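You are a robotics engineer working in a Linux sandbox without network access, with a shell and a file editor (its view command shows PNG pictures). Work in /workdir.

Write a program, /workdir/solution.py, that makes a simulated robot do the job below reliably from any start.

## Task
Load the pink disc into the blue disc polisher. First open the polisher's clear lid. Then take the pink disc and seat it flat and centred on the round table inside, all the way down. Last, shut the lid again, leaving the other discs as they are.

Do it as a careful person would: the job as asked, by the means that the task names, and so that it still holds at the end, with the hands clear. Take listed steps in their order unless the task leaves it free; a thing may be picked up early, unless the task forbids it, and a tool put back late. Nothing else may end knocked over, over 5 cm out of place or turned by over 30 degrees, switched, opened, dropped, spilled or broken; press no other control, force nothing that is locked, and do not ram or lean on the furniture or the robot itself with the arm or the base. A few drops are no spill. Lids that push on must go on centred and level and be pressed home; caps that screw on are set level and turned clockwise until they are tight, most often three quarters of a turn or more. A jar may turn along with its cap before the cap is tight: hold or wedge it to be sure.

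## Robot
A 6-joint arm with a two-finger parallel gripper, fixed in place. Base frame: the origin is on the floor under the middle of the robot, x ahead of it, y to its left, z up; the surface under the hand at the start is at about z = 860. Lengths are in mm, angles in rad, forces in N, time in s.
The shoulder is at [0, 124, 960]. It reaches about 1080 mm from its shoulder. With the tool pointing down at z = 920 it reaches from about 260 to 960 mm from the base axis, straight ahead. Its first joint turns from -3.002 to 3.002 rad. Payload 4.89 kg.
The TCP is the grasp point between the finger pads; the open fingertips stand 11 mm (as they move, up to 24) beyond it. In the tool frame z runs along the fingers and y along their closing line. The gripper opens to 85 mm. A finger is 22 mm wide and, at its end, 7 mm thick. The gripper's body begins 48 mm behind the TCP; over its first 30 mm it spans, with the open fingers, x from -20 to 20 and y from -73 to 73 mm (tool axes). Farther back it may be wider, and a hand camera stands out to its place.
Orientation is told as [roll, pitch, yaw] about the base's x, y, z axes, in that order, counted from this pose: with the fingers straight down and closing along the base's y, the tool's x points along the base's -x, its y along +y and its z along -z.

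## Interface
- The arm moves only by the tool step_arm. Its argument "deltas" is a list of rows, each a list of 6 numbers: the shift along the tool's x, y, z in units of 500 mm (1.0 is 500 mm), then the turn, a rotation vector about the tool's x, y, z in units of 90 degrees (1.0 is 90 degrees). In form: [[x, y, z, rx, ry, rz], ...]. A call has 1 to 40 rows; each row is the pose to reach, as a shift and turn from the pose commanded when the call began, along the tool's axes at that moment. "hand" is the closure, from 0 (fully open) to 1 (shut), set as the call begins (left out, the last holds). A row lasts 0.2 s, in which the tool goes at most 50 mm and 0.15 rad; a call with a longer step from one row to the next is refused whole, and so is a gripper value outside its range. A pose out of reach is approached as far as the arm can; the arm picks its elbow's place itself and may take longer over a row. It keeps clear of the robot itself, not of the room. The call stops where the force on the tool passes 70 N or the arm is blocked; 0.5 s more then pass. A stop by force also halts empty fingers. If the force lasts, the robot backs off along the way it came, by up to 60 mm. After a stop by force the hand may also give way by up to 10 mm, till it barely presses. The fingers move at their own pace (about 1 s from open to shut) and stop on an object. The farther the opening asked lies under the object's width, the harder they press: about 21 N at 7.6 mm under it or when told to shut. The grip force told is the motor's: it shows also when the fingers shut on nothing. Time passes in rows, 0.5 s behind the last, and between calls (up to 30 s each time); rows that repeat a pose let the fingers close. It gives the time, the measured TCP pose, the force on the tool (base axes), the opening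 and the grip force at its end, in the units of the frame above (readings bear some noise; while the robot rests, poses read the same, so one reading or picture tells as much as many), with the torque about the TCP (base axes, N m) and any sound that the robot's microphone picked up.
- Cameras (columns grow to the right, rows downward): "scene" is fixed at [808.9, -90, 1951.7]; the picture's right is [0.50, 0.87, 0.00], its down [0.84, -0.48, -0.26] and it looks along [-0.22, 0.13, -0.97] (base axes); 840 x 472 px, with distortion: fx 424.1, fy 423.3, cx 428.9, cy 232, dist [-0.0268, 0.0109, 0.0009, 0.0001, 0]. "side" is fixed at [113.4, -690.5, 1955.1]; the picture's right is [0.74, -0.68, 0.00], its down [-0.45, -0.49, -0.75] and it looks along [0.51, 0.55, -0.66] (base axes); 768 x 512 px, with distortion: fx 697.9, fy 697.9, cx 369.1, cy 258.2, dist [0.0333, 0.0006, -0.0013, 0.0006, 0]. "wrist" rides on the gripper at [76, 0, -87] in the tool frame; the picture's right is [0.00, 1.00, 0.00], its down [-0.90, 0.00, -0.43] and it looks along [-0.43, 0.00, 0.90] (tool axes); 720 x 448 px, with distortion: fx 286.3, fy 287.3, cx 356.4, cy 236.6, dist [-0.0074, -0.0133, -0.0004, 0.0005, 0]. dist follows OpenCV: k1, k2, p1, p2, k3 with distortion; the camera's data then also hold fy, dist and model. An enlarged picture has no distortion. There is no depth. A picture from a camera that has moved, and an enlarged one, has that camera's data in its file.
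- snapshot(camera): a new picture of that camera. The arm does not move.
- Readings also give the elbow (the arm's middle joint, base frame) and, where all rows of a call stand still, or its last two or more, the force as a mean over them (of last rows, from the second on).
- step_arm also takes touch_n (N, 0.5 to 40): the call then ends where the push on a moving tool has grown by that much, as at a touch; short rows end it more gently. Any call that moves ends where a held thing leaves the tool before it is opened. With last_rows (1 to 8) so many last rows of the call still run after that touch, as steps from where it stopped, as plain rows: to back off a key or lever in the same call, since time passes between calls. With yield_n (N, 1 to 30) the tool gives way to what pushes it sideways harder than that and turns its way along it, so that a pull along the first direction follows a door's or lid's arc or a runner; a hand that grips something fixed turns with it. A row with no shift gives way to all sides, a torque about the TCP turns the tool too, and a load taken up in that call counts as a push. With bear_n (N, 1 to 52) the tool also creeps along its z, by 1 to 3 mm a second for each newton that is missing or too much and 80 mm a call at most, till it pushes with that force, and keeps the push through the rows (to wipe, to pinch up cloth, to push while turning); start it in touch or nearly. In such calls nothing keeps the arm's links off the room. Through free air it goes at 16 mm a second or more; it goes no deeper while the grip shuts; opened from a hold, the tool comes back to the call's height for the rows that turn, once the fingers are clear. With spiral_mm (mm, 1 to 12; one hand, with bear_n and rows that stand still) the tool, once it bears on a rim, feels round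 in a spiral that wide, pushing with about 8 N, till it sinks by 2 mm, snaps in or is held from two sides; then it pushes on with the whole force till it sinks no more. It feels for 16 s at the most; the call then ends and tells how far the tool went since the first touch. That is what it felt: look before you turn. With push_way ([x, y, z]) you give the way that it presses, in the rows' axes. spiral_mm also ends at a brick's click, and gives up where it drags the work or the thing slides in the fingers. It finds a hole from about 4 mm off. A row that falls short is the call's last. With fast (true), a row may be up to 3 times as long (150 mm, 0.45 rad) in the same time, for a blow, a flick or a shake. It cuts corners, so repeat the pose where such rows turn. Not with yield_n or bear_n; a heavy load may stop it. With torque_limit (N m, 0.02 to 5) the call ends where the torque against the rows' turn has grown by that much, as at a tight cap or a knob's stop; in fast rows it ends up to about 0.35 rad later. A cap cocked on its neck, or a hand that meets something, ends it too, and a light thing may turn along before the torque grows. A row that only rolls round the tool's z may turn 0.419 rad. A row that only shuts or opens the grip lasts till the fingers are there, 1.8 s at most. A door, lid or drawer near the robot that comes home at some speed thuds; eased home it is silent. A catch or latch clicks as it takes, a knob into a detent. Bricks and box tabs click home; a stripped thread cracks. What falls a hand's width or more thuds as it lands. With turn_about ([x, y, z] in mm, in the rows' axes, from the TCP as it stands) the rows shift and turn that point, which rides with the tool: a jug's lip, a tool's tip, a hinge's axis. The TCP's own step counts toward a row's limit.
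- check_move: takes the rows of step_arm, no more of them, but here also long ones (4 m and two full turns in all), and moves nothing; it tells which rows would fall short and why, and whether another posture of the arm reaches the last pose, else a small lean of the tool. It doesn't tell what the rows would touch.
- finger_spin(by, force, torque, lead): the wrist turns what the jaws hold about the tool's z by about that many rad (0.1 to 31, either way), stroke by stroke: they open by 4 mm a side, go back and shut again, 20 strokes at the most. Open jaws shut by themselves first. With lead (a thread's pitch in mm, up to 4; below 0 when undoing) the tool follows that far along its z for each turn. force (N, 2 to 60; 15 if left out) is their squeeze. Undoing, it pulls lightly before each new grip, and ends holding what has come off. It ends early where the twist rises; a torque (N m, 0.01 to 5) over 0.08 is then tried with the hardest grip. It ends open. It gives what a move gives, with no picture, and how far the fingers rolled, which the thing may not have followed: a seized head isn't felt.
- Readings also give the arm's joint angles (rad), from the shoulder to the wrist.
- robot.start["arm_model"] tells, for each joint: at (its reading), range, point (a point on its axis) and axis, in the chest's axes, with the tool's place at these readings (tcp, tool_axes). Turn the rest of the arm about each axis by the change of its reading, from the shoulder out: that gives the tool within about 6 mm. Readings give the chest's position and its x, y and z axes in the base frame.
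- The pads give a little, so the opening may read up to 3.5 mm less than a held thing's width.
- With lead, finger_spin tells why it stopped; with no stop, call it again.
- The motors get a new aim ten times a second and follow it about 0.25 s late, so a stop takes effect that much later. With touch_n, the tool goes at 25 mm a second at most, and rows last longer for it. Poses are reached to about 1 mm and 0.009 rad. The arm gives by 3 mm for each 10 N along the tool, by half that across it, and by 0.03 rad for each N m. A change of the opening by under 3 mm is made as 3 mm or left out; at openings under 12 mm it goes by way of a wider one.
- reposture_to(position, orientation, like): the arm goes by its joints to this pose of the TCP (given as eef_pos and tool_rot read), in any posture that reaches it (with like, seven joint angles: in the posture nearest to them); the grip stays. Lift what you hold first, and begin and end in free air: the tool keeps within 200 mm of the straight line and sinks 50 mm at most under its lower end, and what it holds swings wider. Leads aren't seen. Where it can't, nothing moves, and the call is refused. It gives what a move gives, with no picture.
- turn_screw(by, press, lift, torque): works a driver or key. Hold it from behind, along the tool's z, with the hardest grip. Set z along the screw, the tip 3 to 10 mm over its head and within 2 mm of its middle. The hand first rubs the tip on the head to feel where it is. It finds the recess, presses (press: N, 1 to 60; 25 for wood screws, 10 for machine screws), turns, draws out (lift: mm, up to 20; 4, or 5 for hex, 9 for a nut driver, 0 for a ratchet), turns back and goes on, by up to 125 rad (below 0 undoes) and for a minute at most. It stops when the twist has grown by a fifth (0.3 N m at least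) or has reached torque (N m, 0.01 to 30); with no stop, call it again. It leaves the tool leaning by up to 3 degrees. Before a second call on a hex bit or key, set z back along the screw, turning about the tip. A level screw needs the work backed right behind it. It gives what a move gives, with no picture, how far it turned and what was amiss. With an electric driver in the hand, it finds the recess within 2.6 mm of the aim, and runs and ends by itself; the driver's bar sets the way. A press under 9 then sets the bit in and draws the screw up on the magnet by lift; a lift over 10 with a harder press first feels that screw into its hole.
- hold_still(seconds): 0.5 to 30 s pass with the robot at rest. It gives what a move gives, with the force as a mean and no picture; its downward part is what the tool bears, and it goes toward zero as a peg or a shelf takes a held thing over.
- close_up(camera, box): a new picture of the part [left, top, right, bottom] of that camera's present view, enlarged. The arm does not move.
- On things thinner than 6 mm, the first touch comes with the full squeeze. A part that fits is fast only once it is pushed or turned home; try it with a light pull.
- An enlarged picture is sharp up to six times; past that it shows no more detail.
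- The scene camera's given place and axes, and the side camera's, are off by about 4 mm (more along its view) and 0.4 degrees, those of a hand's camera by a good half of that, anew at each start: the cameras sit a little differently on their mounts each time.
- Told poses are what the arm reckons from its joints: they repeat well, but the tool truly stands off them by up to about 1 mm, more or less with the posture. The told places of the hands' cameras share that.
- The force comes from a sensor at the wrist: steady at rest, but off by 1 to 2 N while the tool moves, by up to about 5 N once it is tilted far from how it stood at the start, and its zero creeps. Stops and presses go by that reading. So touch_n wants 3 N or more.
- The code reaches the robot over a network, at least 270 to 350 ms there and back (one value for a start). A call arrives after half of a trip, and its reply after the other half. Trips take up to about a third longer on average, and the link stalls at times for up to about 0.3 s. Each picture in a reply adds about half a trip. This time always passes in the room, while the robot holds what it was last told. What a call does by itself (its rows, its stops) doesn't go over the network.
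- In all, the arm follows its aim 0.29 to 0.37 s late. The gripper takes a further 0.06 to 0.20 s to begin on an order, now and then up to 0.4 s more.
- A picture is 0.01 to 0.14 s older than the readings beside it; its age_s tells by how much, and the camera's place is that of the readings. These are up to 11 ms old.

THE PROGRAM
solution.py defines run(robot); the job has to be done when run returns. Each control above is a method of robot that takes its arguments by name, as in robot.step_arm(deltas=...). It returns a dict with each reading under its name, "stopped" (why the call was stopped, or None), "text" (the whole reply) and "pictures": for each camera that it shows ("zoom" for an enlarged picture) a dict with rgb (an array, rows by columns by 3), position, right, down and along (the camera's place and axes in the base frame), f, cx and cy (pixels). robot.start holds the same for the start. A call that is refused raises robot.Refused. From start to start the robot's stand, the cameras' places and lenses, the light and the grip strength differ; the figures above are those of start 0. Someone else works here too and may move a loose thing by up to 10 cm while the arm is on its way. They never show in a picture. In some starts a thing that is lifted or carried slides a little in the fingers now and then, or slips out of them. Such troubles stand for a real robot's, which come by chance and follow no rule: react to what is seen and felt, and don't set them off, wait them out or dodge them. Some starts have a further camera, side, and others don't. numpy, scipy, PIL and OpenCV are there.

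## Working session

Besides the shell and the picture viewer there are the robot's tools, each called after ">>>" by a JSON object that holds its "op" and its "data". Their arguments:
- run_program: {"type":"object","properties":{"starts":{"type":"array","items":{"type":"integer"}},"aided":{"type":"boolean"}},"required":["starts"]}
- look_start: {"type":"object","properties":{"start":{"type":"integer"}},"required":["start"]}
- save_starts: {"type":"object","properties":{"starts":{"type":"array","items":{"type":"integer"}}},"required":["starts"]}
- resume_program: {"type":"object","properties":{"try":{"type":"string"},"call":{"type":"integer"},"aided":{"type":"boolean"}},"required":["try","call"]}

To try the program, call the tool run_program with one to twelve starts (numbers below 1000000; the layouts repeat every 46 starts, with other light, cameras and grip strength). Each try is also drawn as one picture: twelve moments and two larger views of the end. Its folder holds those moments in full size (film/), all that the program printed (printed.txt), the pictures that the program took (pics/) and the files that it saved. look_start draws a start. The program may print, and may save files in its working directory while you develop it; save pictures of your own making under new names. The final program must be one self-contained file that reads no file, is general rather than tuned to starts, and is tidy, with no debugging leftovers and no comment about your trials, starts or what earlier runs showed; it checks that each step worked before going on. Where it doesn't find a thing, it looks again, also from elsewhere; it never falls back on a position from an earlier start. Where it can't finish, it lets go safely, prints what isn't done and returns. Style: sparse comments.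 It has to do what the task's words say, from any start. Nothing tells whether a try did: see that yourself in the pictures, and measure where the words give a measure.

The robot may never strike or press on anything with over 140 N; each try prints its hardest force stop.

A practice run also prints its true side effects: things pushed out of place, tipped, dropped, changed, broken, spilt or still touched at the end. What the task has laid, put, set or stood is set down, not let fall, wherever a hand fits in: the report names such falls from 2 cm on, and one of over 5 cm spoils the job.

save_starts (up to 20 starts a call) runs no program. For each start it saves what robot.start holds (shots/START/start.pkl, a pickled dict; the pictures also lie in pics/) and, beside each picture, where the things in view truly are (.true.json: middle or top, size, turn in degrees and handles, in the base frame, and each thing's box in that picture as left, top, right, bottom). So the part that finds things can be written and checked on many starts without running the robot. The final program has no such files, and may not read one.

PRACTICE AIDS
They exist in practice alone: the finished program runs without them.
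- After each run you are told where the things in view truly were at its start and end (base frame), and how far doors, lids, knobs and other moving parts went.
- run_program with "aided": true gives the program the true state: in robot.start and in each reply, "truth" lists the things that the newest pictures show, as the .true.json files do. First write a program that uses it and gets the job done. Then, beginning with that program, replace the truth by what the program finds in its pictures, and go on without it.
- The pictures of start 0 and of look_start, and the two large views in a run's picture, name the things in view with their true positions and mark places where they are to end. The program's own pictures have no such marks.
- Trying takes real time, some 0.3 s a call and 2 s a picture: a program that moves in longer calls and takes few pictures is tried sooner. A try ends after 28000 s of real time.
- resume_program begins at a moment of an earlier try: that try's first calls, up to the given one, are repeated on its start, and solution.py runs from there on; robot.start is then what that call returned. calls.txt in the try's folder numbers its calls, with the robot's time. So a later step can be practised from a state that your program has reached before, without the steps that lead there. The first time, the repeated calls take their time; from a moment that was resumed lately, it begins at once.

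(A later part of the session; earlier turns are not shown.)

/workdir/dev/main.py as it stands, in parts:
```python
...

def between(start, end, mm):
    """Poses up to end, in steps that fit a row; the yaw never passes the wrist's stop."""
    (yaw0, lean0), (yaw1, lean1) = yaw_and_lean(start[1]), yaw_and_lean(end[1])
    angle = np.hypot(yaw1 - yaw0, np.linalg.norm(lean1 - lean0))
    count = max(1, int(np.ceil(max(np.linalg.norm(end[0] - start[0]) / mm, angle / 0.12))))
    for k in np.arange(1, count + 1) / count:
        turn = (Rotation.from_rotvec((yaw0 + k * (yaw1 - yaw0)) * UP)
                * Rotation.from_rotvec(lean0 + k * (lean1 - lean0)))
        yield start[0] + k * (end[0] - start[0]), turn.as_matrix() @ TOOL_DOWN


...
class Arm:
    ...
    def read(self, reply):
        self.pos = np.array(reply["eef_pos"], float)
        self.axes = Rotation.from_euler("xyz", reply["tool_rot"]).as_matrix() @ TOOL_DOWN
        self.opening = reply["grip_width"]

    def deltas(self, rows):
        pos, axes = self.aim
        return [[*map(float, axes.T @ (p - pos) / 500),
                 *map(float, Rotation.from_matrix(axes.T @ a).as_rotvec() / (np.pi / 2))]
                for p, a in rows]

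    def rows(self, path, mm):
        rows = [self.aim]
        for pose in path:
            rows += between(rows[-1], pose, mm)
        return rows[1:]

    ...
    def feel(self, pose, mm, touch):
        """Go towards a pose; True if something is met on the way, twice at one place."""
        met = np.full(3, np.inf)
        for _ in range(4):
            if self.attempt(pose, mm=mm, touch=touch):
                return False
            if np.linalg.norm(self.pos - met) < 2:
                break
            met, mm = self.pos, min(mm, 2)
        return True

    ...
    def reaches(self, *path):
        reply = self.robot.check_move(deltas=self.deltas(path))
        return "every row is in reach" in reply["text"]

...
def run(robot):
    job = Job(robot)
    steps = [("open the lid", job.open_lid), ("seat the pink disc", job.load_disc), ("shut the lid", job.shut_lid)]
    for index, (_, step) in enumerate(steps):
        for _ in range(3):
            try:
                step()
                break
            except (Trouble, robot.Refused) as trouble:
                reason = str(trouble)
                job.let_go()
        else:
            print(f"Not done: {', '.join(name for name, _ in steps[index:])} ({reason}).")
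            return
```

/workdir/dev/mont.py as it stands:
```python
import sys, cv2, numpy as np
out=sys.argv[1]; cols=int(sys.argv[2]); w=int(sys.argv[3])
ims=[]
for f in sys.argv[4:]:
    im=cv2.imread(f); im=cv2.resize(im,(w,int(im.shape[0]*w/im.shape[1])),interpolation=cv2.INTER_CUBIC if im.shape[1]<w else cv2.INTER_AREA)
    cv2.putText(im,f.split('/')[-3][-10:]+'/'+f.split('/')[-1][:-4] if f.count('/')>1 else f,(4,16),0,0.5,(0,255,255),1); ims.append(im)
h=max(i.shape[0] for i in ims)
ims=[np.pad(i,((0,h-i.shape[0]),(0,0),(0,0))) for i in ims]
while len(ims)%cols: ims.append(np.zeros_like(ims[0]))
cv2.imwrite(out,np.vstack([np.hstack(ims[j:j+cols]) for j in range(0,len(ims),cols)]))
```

View /workdir/runs/032_start109/film.png

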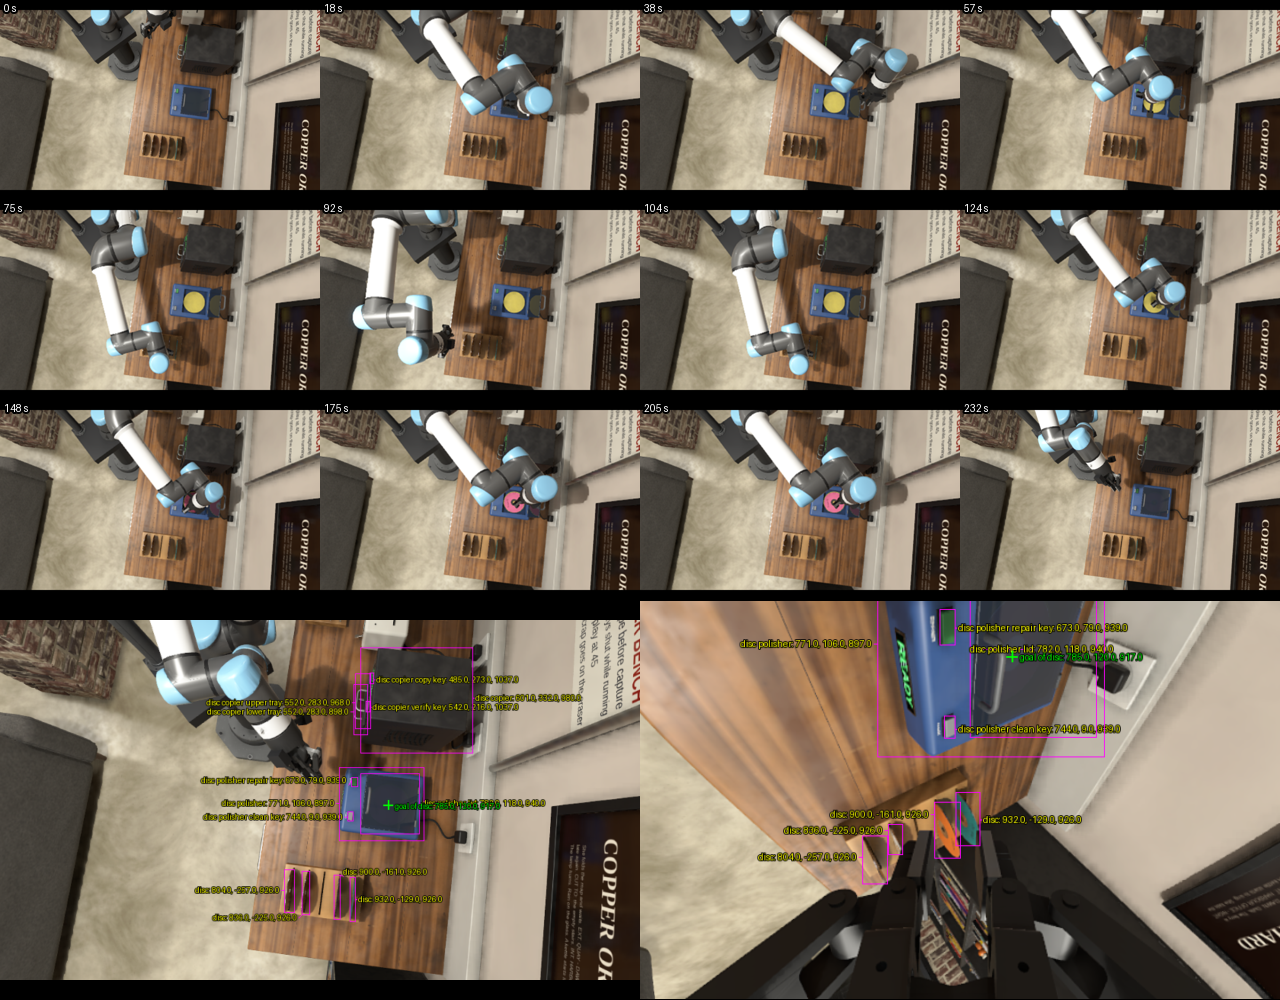

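```bash
cd /workdir/runs; ls 032_start107/pics/*.png | head -16 | xargs -n1 basename | tr '\n' ' '; echo; python3 ../dev/mont.py /tmp/m107.png 4 400 $(ls 032_start107/pics/*.png | head -14); for d in 027_start36 027_start42 030_start14; do echo == $d; sed -n '1,/take_bar/p' $d/log.txt | grep -v truth | cut -c1-190; done
```

```text
000_scene.png 000_side.png 000_wrist.png 005_wrist.png 009_wrist.png 015_scene.png 020_wrist.png 022_wrist.png 025_wrist.png 029_scene.png 032_wrist.png 035_wrist.png 038_wrist.png 043_wrist.png 059_wrist.png 064_wrist.png 
== 027_start36
2 view_polisher 5.5 [ 734.8  117.8 1164.1] f [-0.2  0.   0.6] w 85.3 q6 -2.316  
3 view_polisher 6.8 [ 748.1  129.1 1159.7] f [-0.1  0.3  0.3] w 85.3 q6 -2.416  
   >> measure_polisher (array([774.5, 106.5, 925. ]), array([0.7, 0.7, 0. ])) 
5 view_polisher would fall short: row 1 (row 1: joint 6 at its end (1 is at the shoulder); short by 57.0 mm and 2.461 rad; another posture of the arm reaches the last pose)
   >> view_polisher False (None, 0)
7 view_polisher 9.6 [ 720.4  112.2 1159.7] f [0.5 0.3 0.4] w 85.3 q6 -2.34  
   >> measure_polisher (array([774.8, 106.7, 925. ]), array([0.7, 0.7, 0. ])) 
10 view_polisher 15.3 [ 781.7   87.9 1159.9] f [0.  0.3 0.5] w 85.3 q6 0.01  
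11 view_polisher 17.7 [ 800.5   81.3 1159.9] f [-0.1  0.2  0.2] w 85.3 q6 0.71  
   >> measure_polisher (array([765.8, 106.5, 925. ]), array([0.7, 0.7, 0. ])) 
13 view_polisher would fall short: row 1 (row 1: joint 6 at its end (1 is at the shoulder); short by 21.0 mm and 0.838 rad; another posture of the arm reaches the last pose)
   >> view_polisher False (None, 0)
15 view_polisher 24.1 [ 766.7  119.8 1160.2] f [ 0.  -0.2  0.5] w 85.3 q6 -1.614  
16 view_polisher 26.6 [ 755.5  132.2 1160.3] f [ 0.3 -0.2  0.5] w 85.3 q6 -2.307  
   >> measure_polisher (array([774.3, 106.2, 925. ]), array([0.7, 0.7, 0. ])) 
19 view_polisher 32.4 [ 789.8   92.6 1160.6] f [-0.4 -0.1  0.3] w 85.3 q6 0.021  
20 view_polisher 34.8 [ 800.    80.5 1159.4] f [0.  0.2 0.5] w 85.3 q6 0.712  
   >> measure_polisher (array([766.5, 106.5, 925. ]), array([0.7, 0.7, 0. ])) 
   >> view_polisher True (array([784.5, 120.5, 917. ]), np.float64(45.0))
22 take_bar 38.6 [ 698.2   74.1 1008.3] f [-2.8 -0.1 -0.1] w 21.2 q6 0.846  
== 027_start42
2 view_polisher 5.5 [ 700.8  155.4 1163.1] f [ 0.   0.  -0.1] w 85.2 q6 -2.26  
3 view_polisher 7.0 [ 713.3  168.5 1160.1] f [0.1 0.1 0. ] w 85.2 q6 -2.353  
   >> measure_polisher (array([736.3, 142.8, 925. ]), array([0.7, 0.7, 0. ])) 
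5 view_polisher would fall short: row 1 (row 1: joint 6 at its end (1 is at the shoulder); short by 56.0 mm and 2.391 rad; another posture of the arm reaches the last pose)
   >> view_polisher False (None, 0)
7 view_polisher 10.1 [ 686.   141.4 1159.9] f [ 0.7  0.2 -0.3] w 85.2 q6 -2.295  
   >> measure_polisher (array([737.3, 142.8, 925. ]), array([0.7, 0.7, 0. ])) 
10 view_polisher 16.1 [ 745.   122.8 1159.5] f [0.1 0.3 0. ] w 85.2 q6 0.056  
11 view_polisher 18.6 [ 762.9  117.3 1160.1] f [-0.5  0.3  0. ] w 85.2 q6 0.764  
   >> measure_polisher (array([735.8, 140.8, 925. ]), array([0.7, 0.7, 0. ])) 
13 view_polisher would fall short: row 1 (row 1: joint 6 at its end (1 is at the shoulder); short by 21.0 mm and 0.89 rad; another posture of the arm reaches the last pose)
   >> view_polisher False (None, 0)
15 view_polisher 24.1 [ 707.6   91.4 1160.3] f [0.8 0.  0. ] w 85.2 q6 2.342  
   >> measure_polisher (array([734.2, 140.8, 925. ]), array([0.7, 0.7, 0. ])) 
18 view_polisher 29.2 [ 759.6  115.1 1159.6] f [-0.2  0.   0.1] w 85.2 q6 0.759  
   >> measure_polisher (array([735.8, 140.8, 925. ]), array([0.7, 0.7, 0. ])) 
   >> view_polisher True (array([749.1, 154.9, 917. ]), np.float64(45.0))
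20 take_bar 33.2 [ 663.1  107.8 1008.5] f [0.5 0.  0. ] w 21.6 q6 0.897  
== 030_start14
2 view_polisher 5.4 [ 690.3  144.9 1166.3] f [-0.1 -0.2 -0.2] w 85.1 q6 -2.278  
3 view_polisher 6.8 [ 708.8  164.1 1160.6] f [-0.4 -0.5 -0.4] w 85.1 q6 -2.363  
   >> measure_polisher (array([736.8, 138.7, 925. ]), array([0.7, 0.7, 0. ])) 
5 view_polisher would fall short: row 1 (row 1: joint 6 at its end (1 is at the shoulder); short by 58.0 mm and 2.409 rad; another posture of the arm reaches the last pose)
   >> view_polisher False (None, 0)
7 view_polisher 9.7 [ 708.7  164.2 1160.1] f [-0.3 -0.6  0.1] w 85.1 q6 -2.361  
   >> measure_polisher (array([736.8, 138.7, 925. ]), array([0.7, 0.7, 0. ])) 
9 view_polisher would fall short: row 1 (row 1: joint 6 at its end (1 is at the shoulder); short by 58.0 mm and 2.409 rad; another posture of the arm reaches the last pose)
   >> view_polisher False (None, 0)
10 overviews 15.7 [ 509.7    8.2 1284. ] f [-0.1 -0.1 -0.4] w 85.1 q6 -0.398  
11 overviews 17.2 [ 499.7    0.2 1290.3] f [-0.1  0.2  0.2] w 85.1 q6 -0.302  
14 view_polisher 23.3 [ 698.5  156.8 1166.6] f [-0.4  0.   0. ] w 85.1 q6 -2.258  
15 view_polisher 24.6 [ 708.   163.9 1160.3] f [-0.1 -0.2  0.4] w 85.1 q6 -2.361  
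   >> measure_polisher (array([736.8, 138.7, 925. ]), array([0.7, 0.7, 0. ])) 
17 view_polisher would fall short: row 1 (row 1: joint 6 at its end (1 is at the shoulder); short by 58.0 mm and 2.409 rad; another posture of the arm reaches the last pose)
   >> view_polisher False (None, 0)
20 view_polisher 27.9 [ 710.4  166.6 1159.3] f [-0.6 -0.4  0. ] w 85.1 q6 -2.253  
   >> measure_polisher (array([736.8, 138.8, 925. ]), array([0.7, 0.7, 0. ])) 
23 view_polisher 33.8 [ 750.8  124.9 1160.2] f [-0.6  0.2 -0.1] w 85.1 q6 0.061  
24 view_polisher 36.1 [ 762.1  113.3 1160.3] f [-0.2  0.7  0.2] w 85.1 q6 0.756  
   >> measure_polisher (array([735.8, 141.2, 925. ]), array([0.7, 0.7, 0. ])) 
   >> place_polisher None (array([750.4, 154.1, 917. ]), np.float64(45.0))
   >> view_polisher True (array([750.4, 154.1, 917. ]), np.float64(45.0))
26 take_bar 40.1 [ 664.2  107.6 1008.5] f [ 4.1  2.4 -1.5] w 21.6 q6 0.895  
```

View /tmp/m107.png

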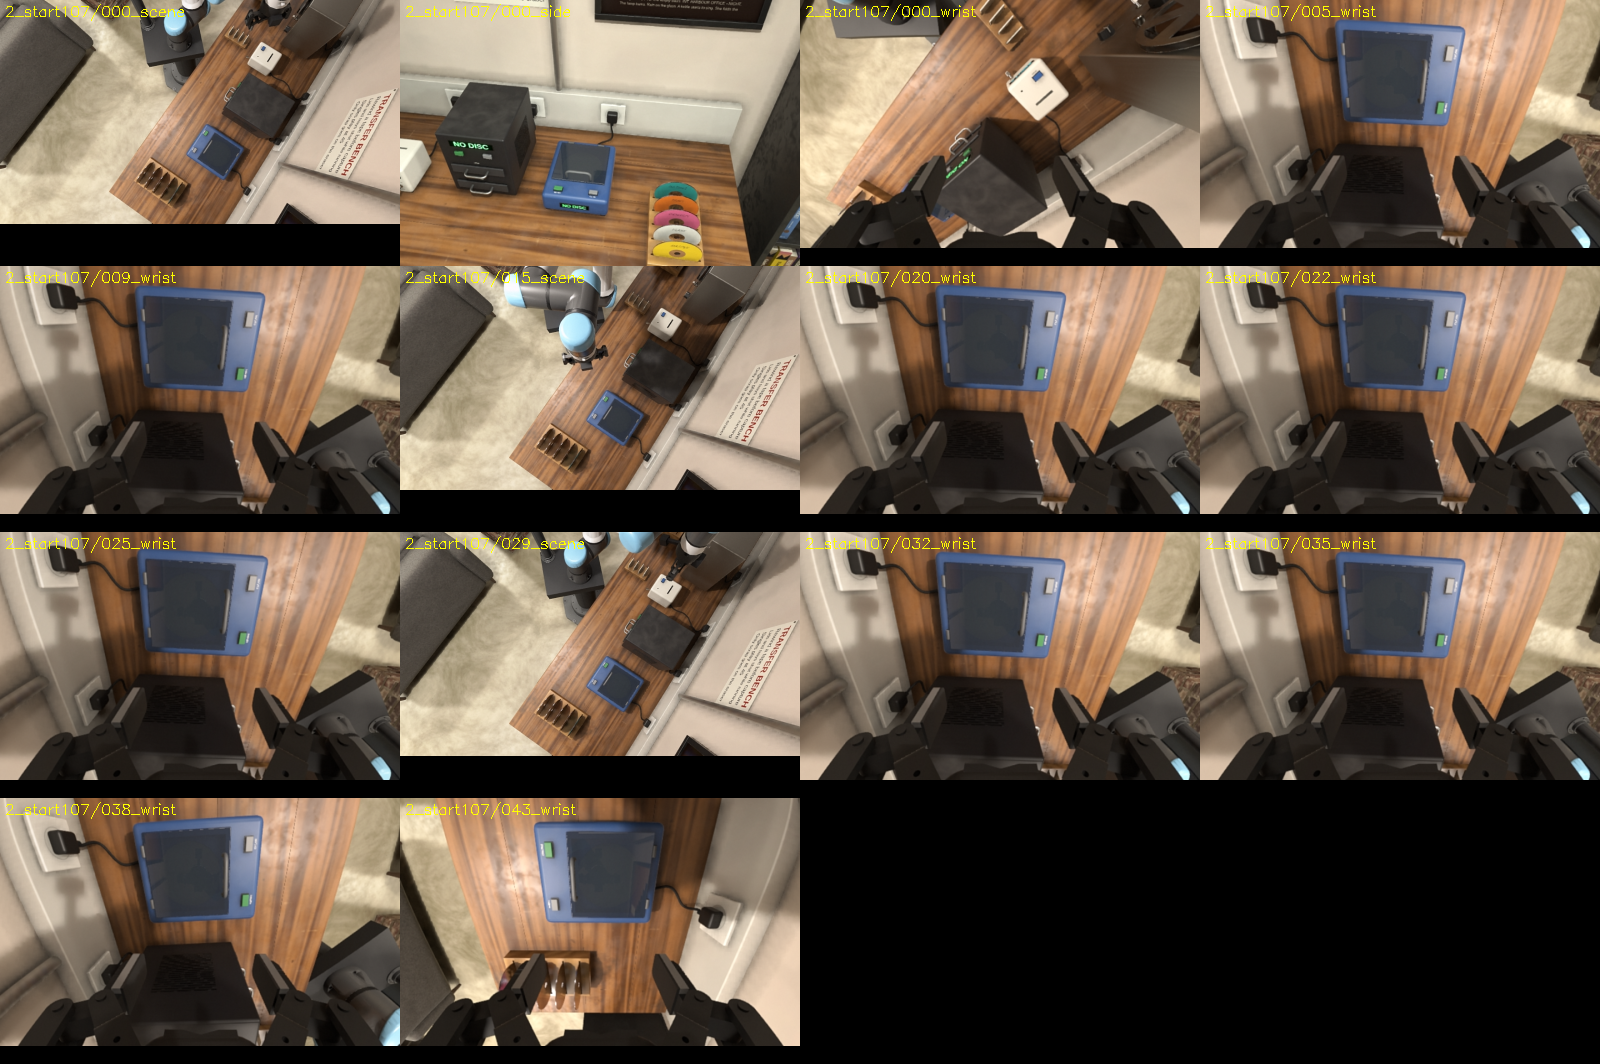

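```bash
cd /workdir/dev; cp main.py main_v4.py; python3 - <<'E'
s=open('main.py').read()
def rep(a,b):
    global s
    assert s.count(a)==1,a
    s=s.replace(a,b)
rep('''def between(start, end, mm):
    """Poses up to end, in steps that fit a row; the yaw never passes the wrist's stop."""''','''def between(start, end, mm, rad):
    """Poses up to end, in steps of at most this size; the yaw never passes the wrist's stop."""''')
rep("angle / 0.12))))","angle / rad))))")
rep('''    def rows(self, path, mm):
        rows = [self.aim]
        for pose in path:
            rows += between(rows[-1], pose, mm)''','''    def rows(self, path, mm, rad=0.12):
        rows = [self.aim]
        for pose in path:
            rows += between(rows[-1], pose, mm, rad)''')
rep("check_move(deltas=self.deltas(path))","check_move(deltas=self.deltas(self.rows(path, np.inf, rad=1.5)))")
rep('''        for _ in range(4):
            if offset is None or''','''        for _ in range(3):
            if offset is None or''')
open('main.py','w').write(s)
E
diff main.py main_v4.py; cp main.py ../solution.py; cd ../runs; python3 ../dev/mont.py /tmp/m108.png 4 400 032_start108/pics/0{35,43,56,63}_wrist.png $(ls 032_start109/pics/*_wrist.png | sed -n '7p;9p;10p;12p')
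```

```text
92,93c92,93
< def between(start, end, mm, rad):
<     """Poses up to end, in steps of at most this size; the yaw never passes the wrist's stop."""
---
> def between(start, end, mm):
>     """Poses up to end, in steps that fit a row; the yaw never passes the wrist's stop."""
96c96
<     count = max(1, int(np.ceil(max(np.linalg.norm(end[0] - start[0]) / mm, angle / rad))))
---
>     count = max(1, int(np.ceil(max(np.linalg.norm(end[0] - start[0]) / mm, angle / 0.12))))
123c123
<     def rows(self, path, mm, rad=0.12):
---
>     def rows(self, path, mm):
126c126
<             rows += between(rows[-1], pose, mm, rad)
---
>             rows += between(rows[-1], pose, mm)
183c183
<         reply = self.robot.check_move(deltas=self.deltas(self.rows(path, np.inf, rad=1.5)))
---
>         reply = self.robot.check_move(deltas=self.deltas(path))
745c745
<         for _ in range(3):
---
>         for _ in range(4):
```

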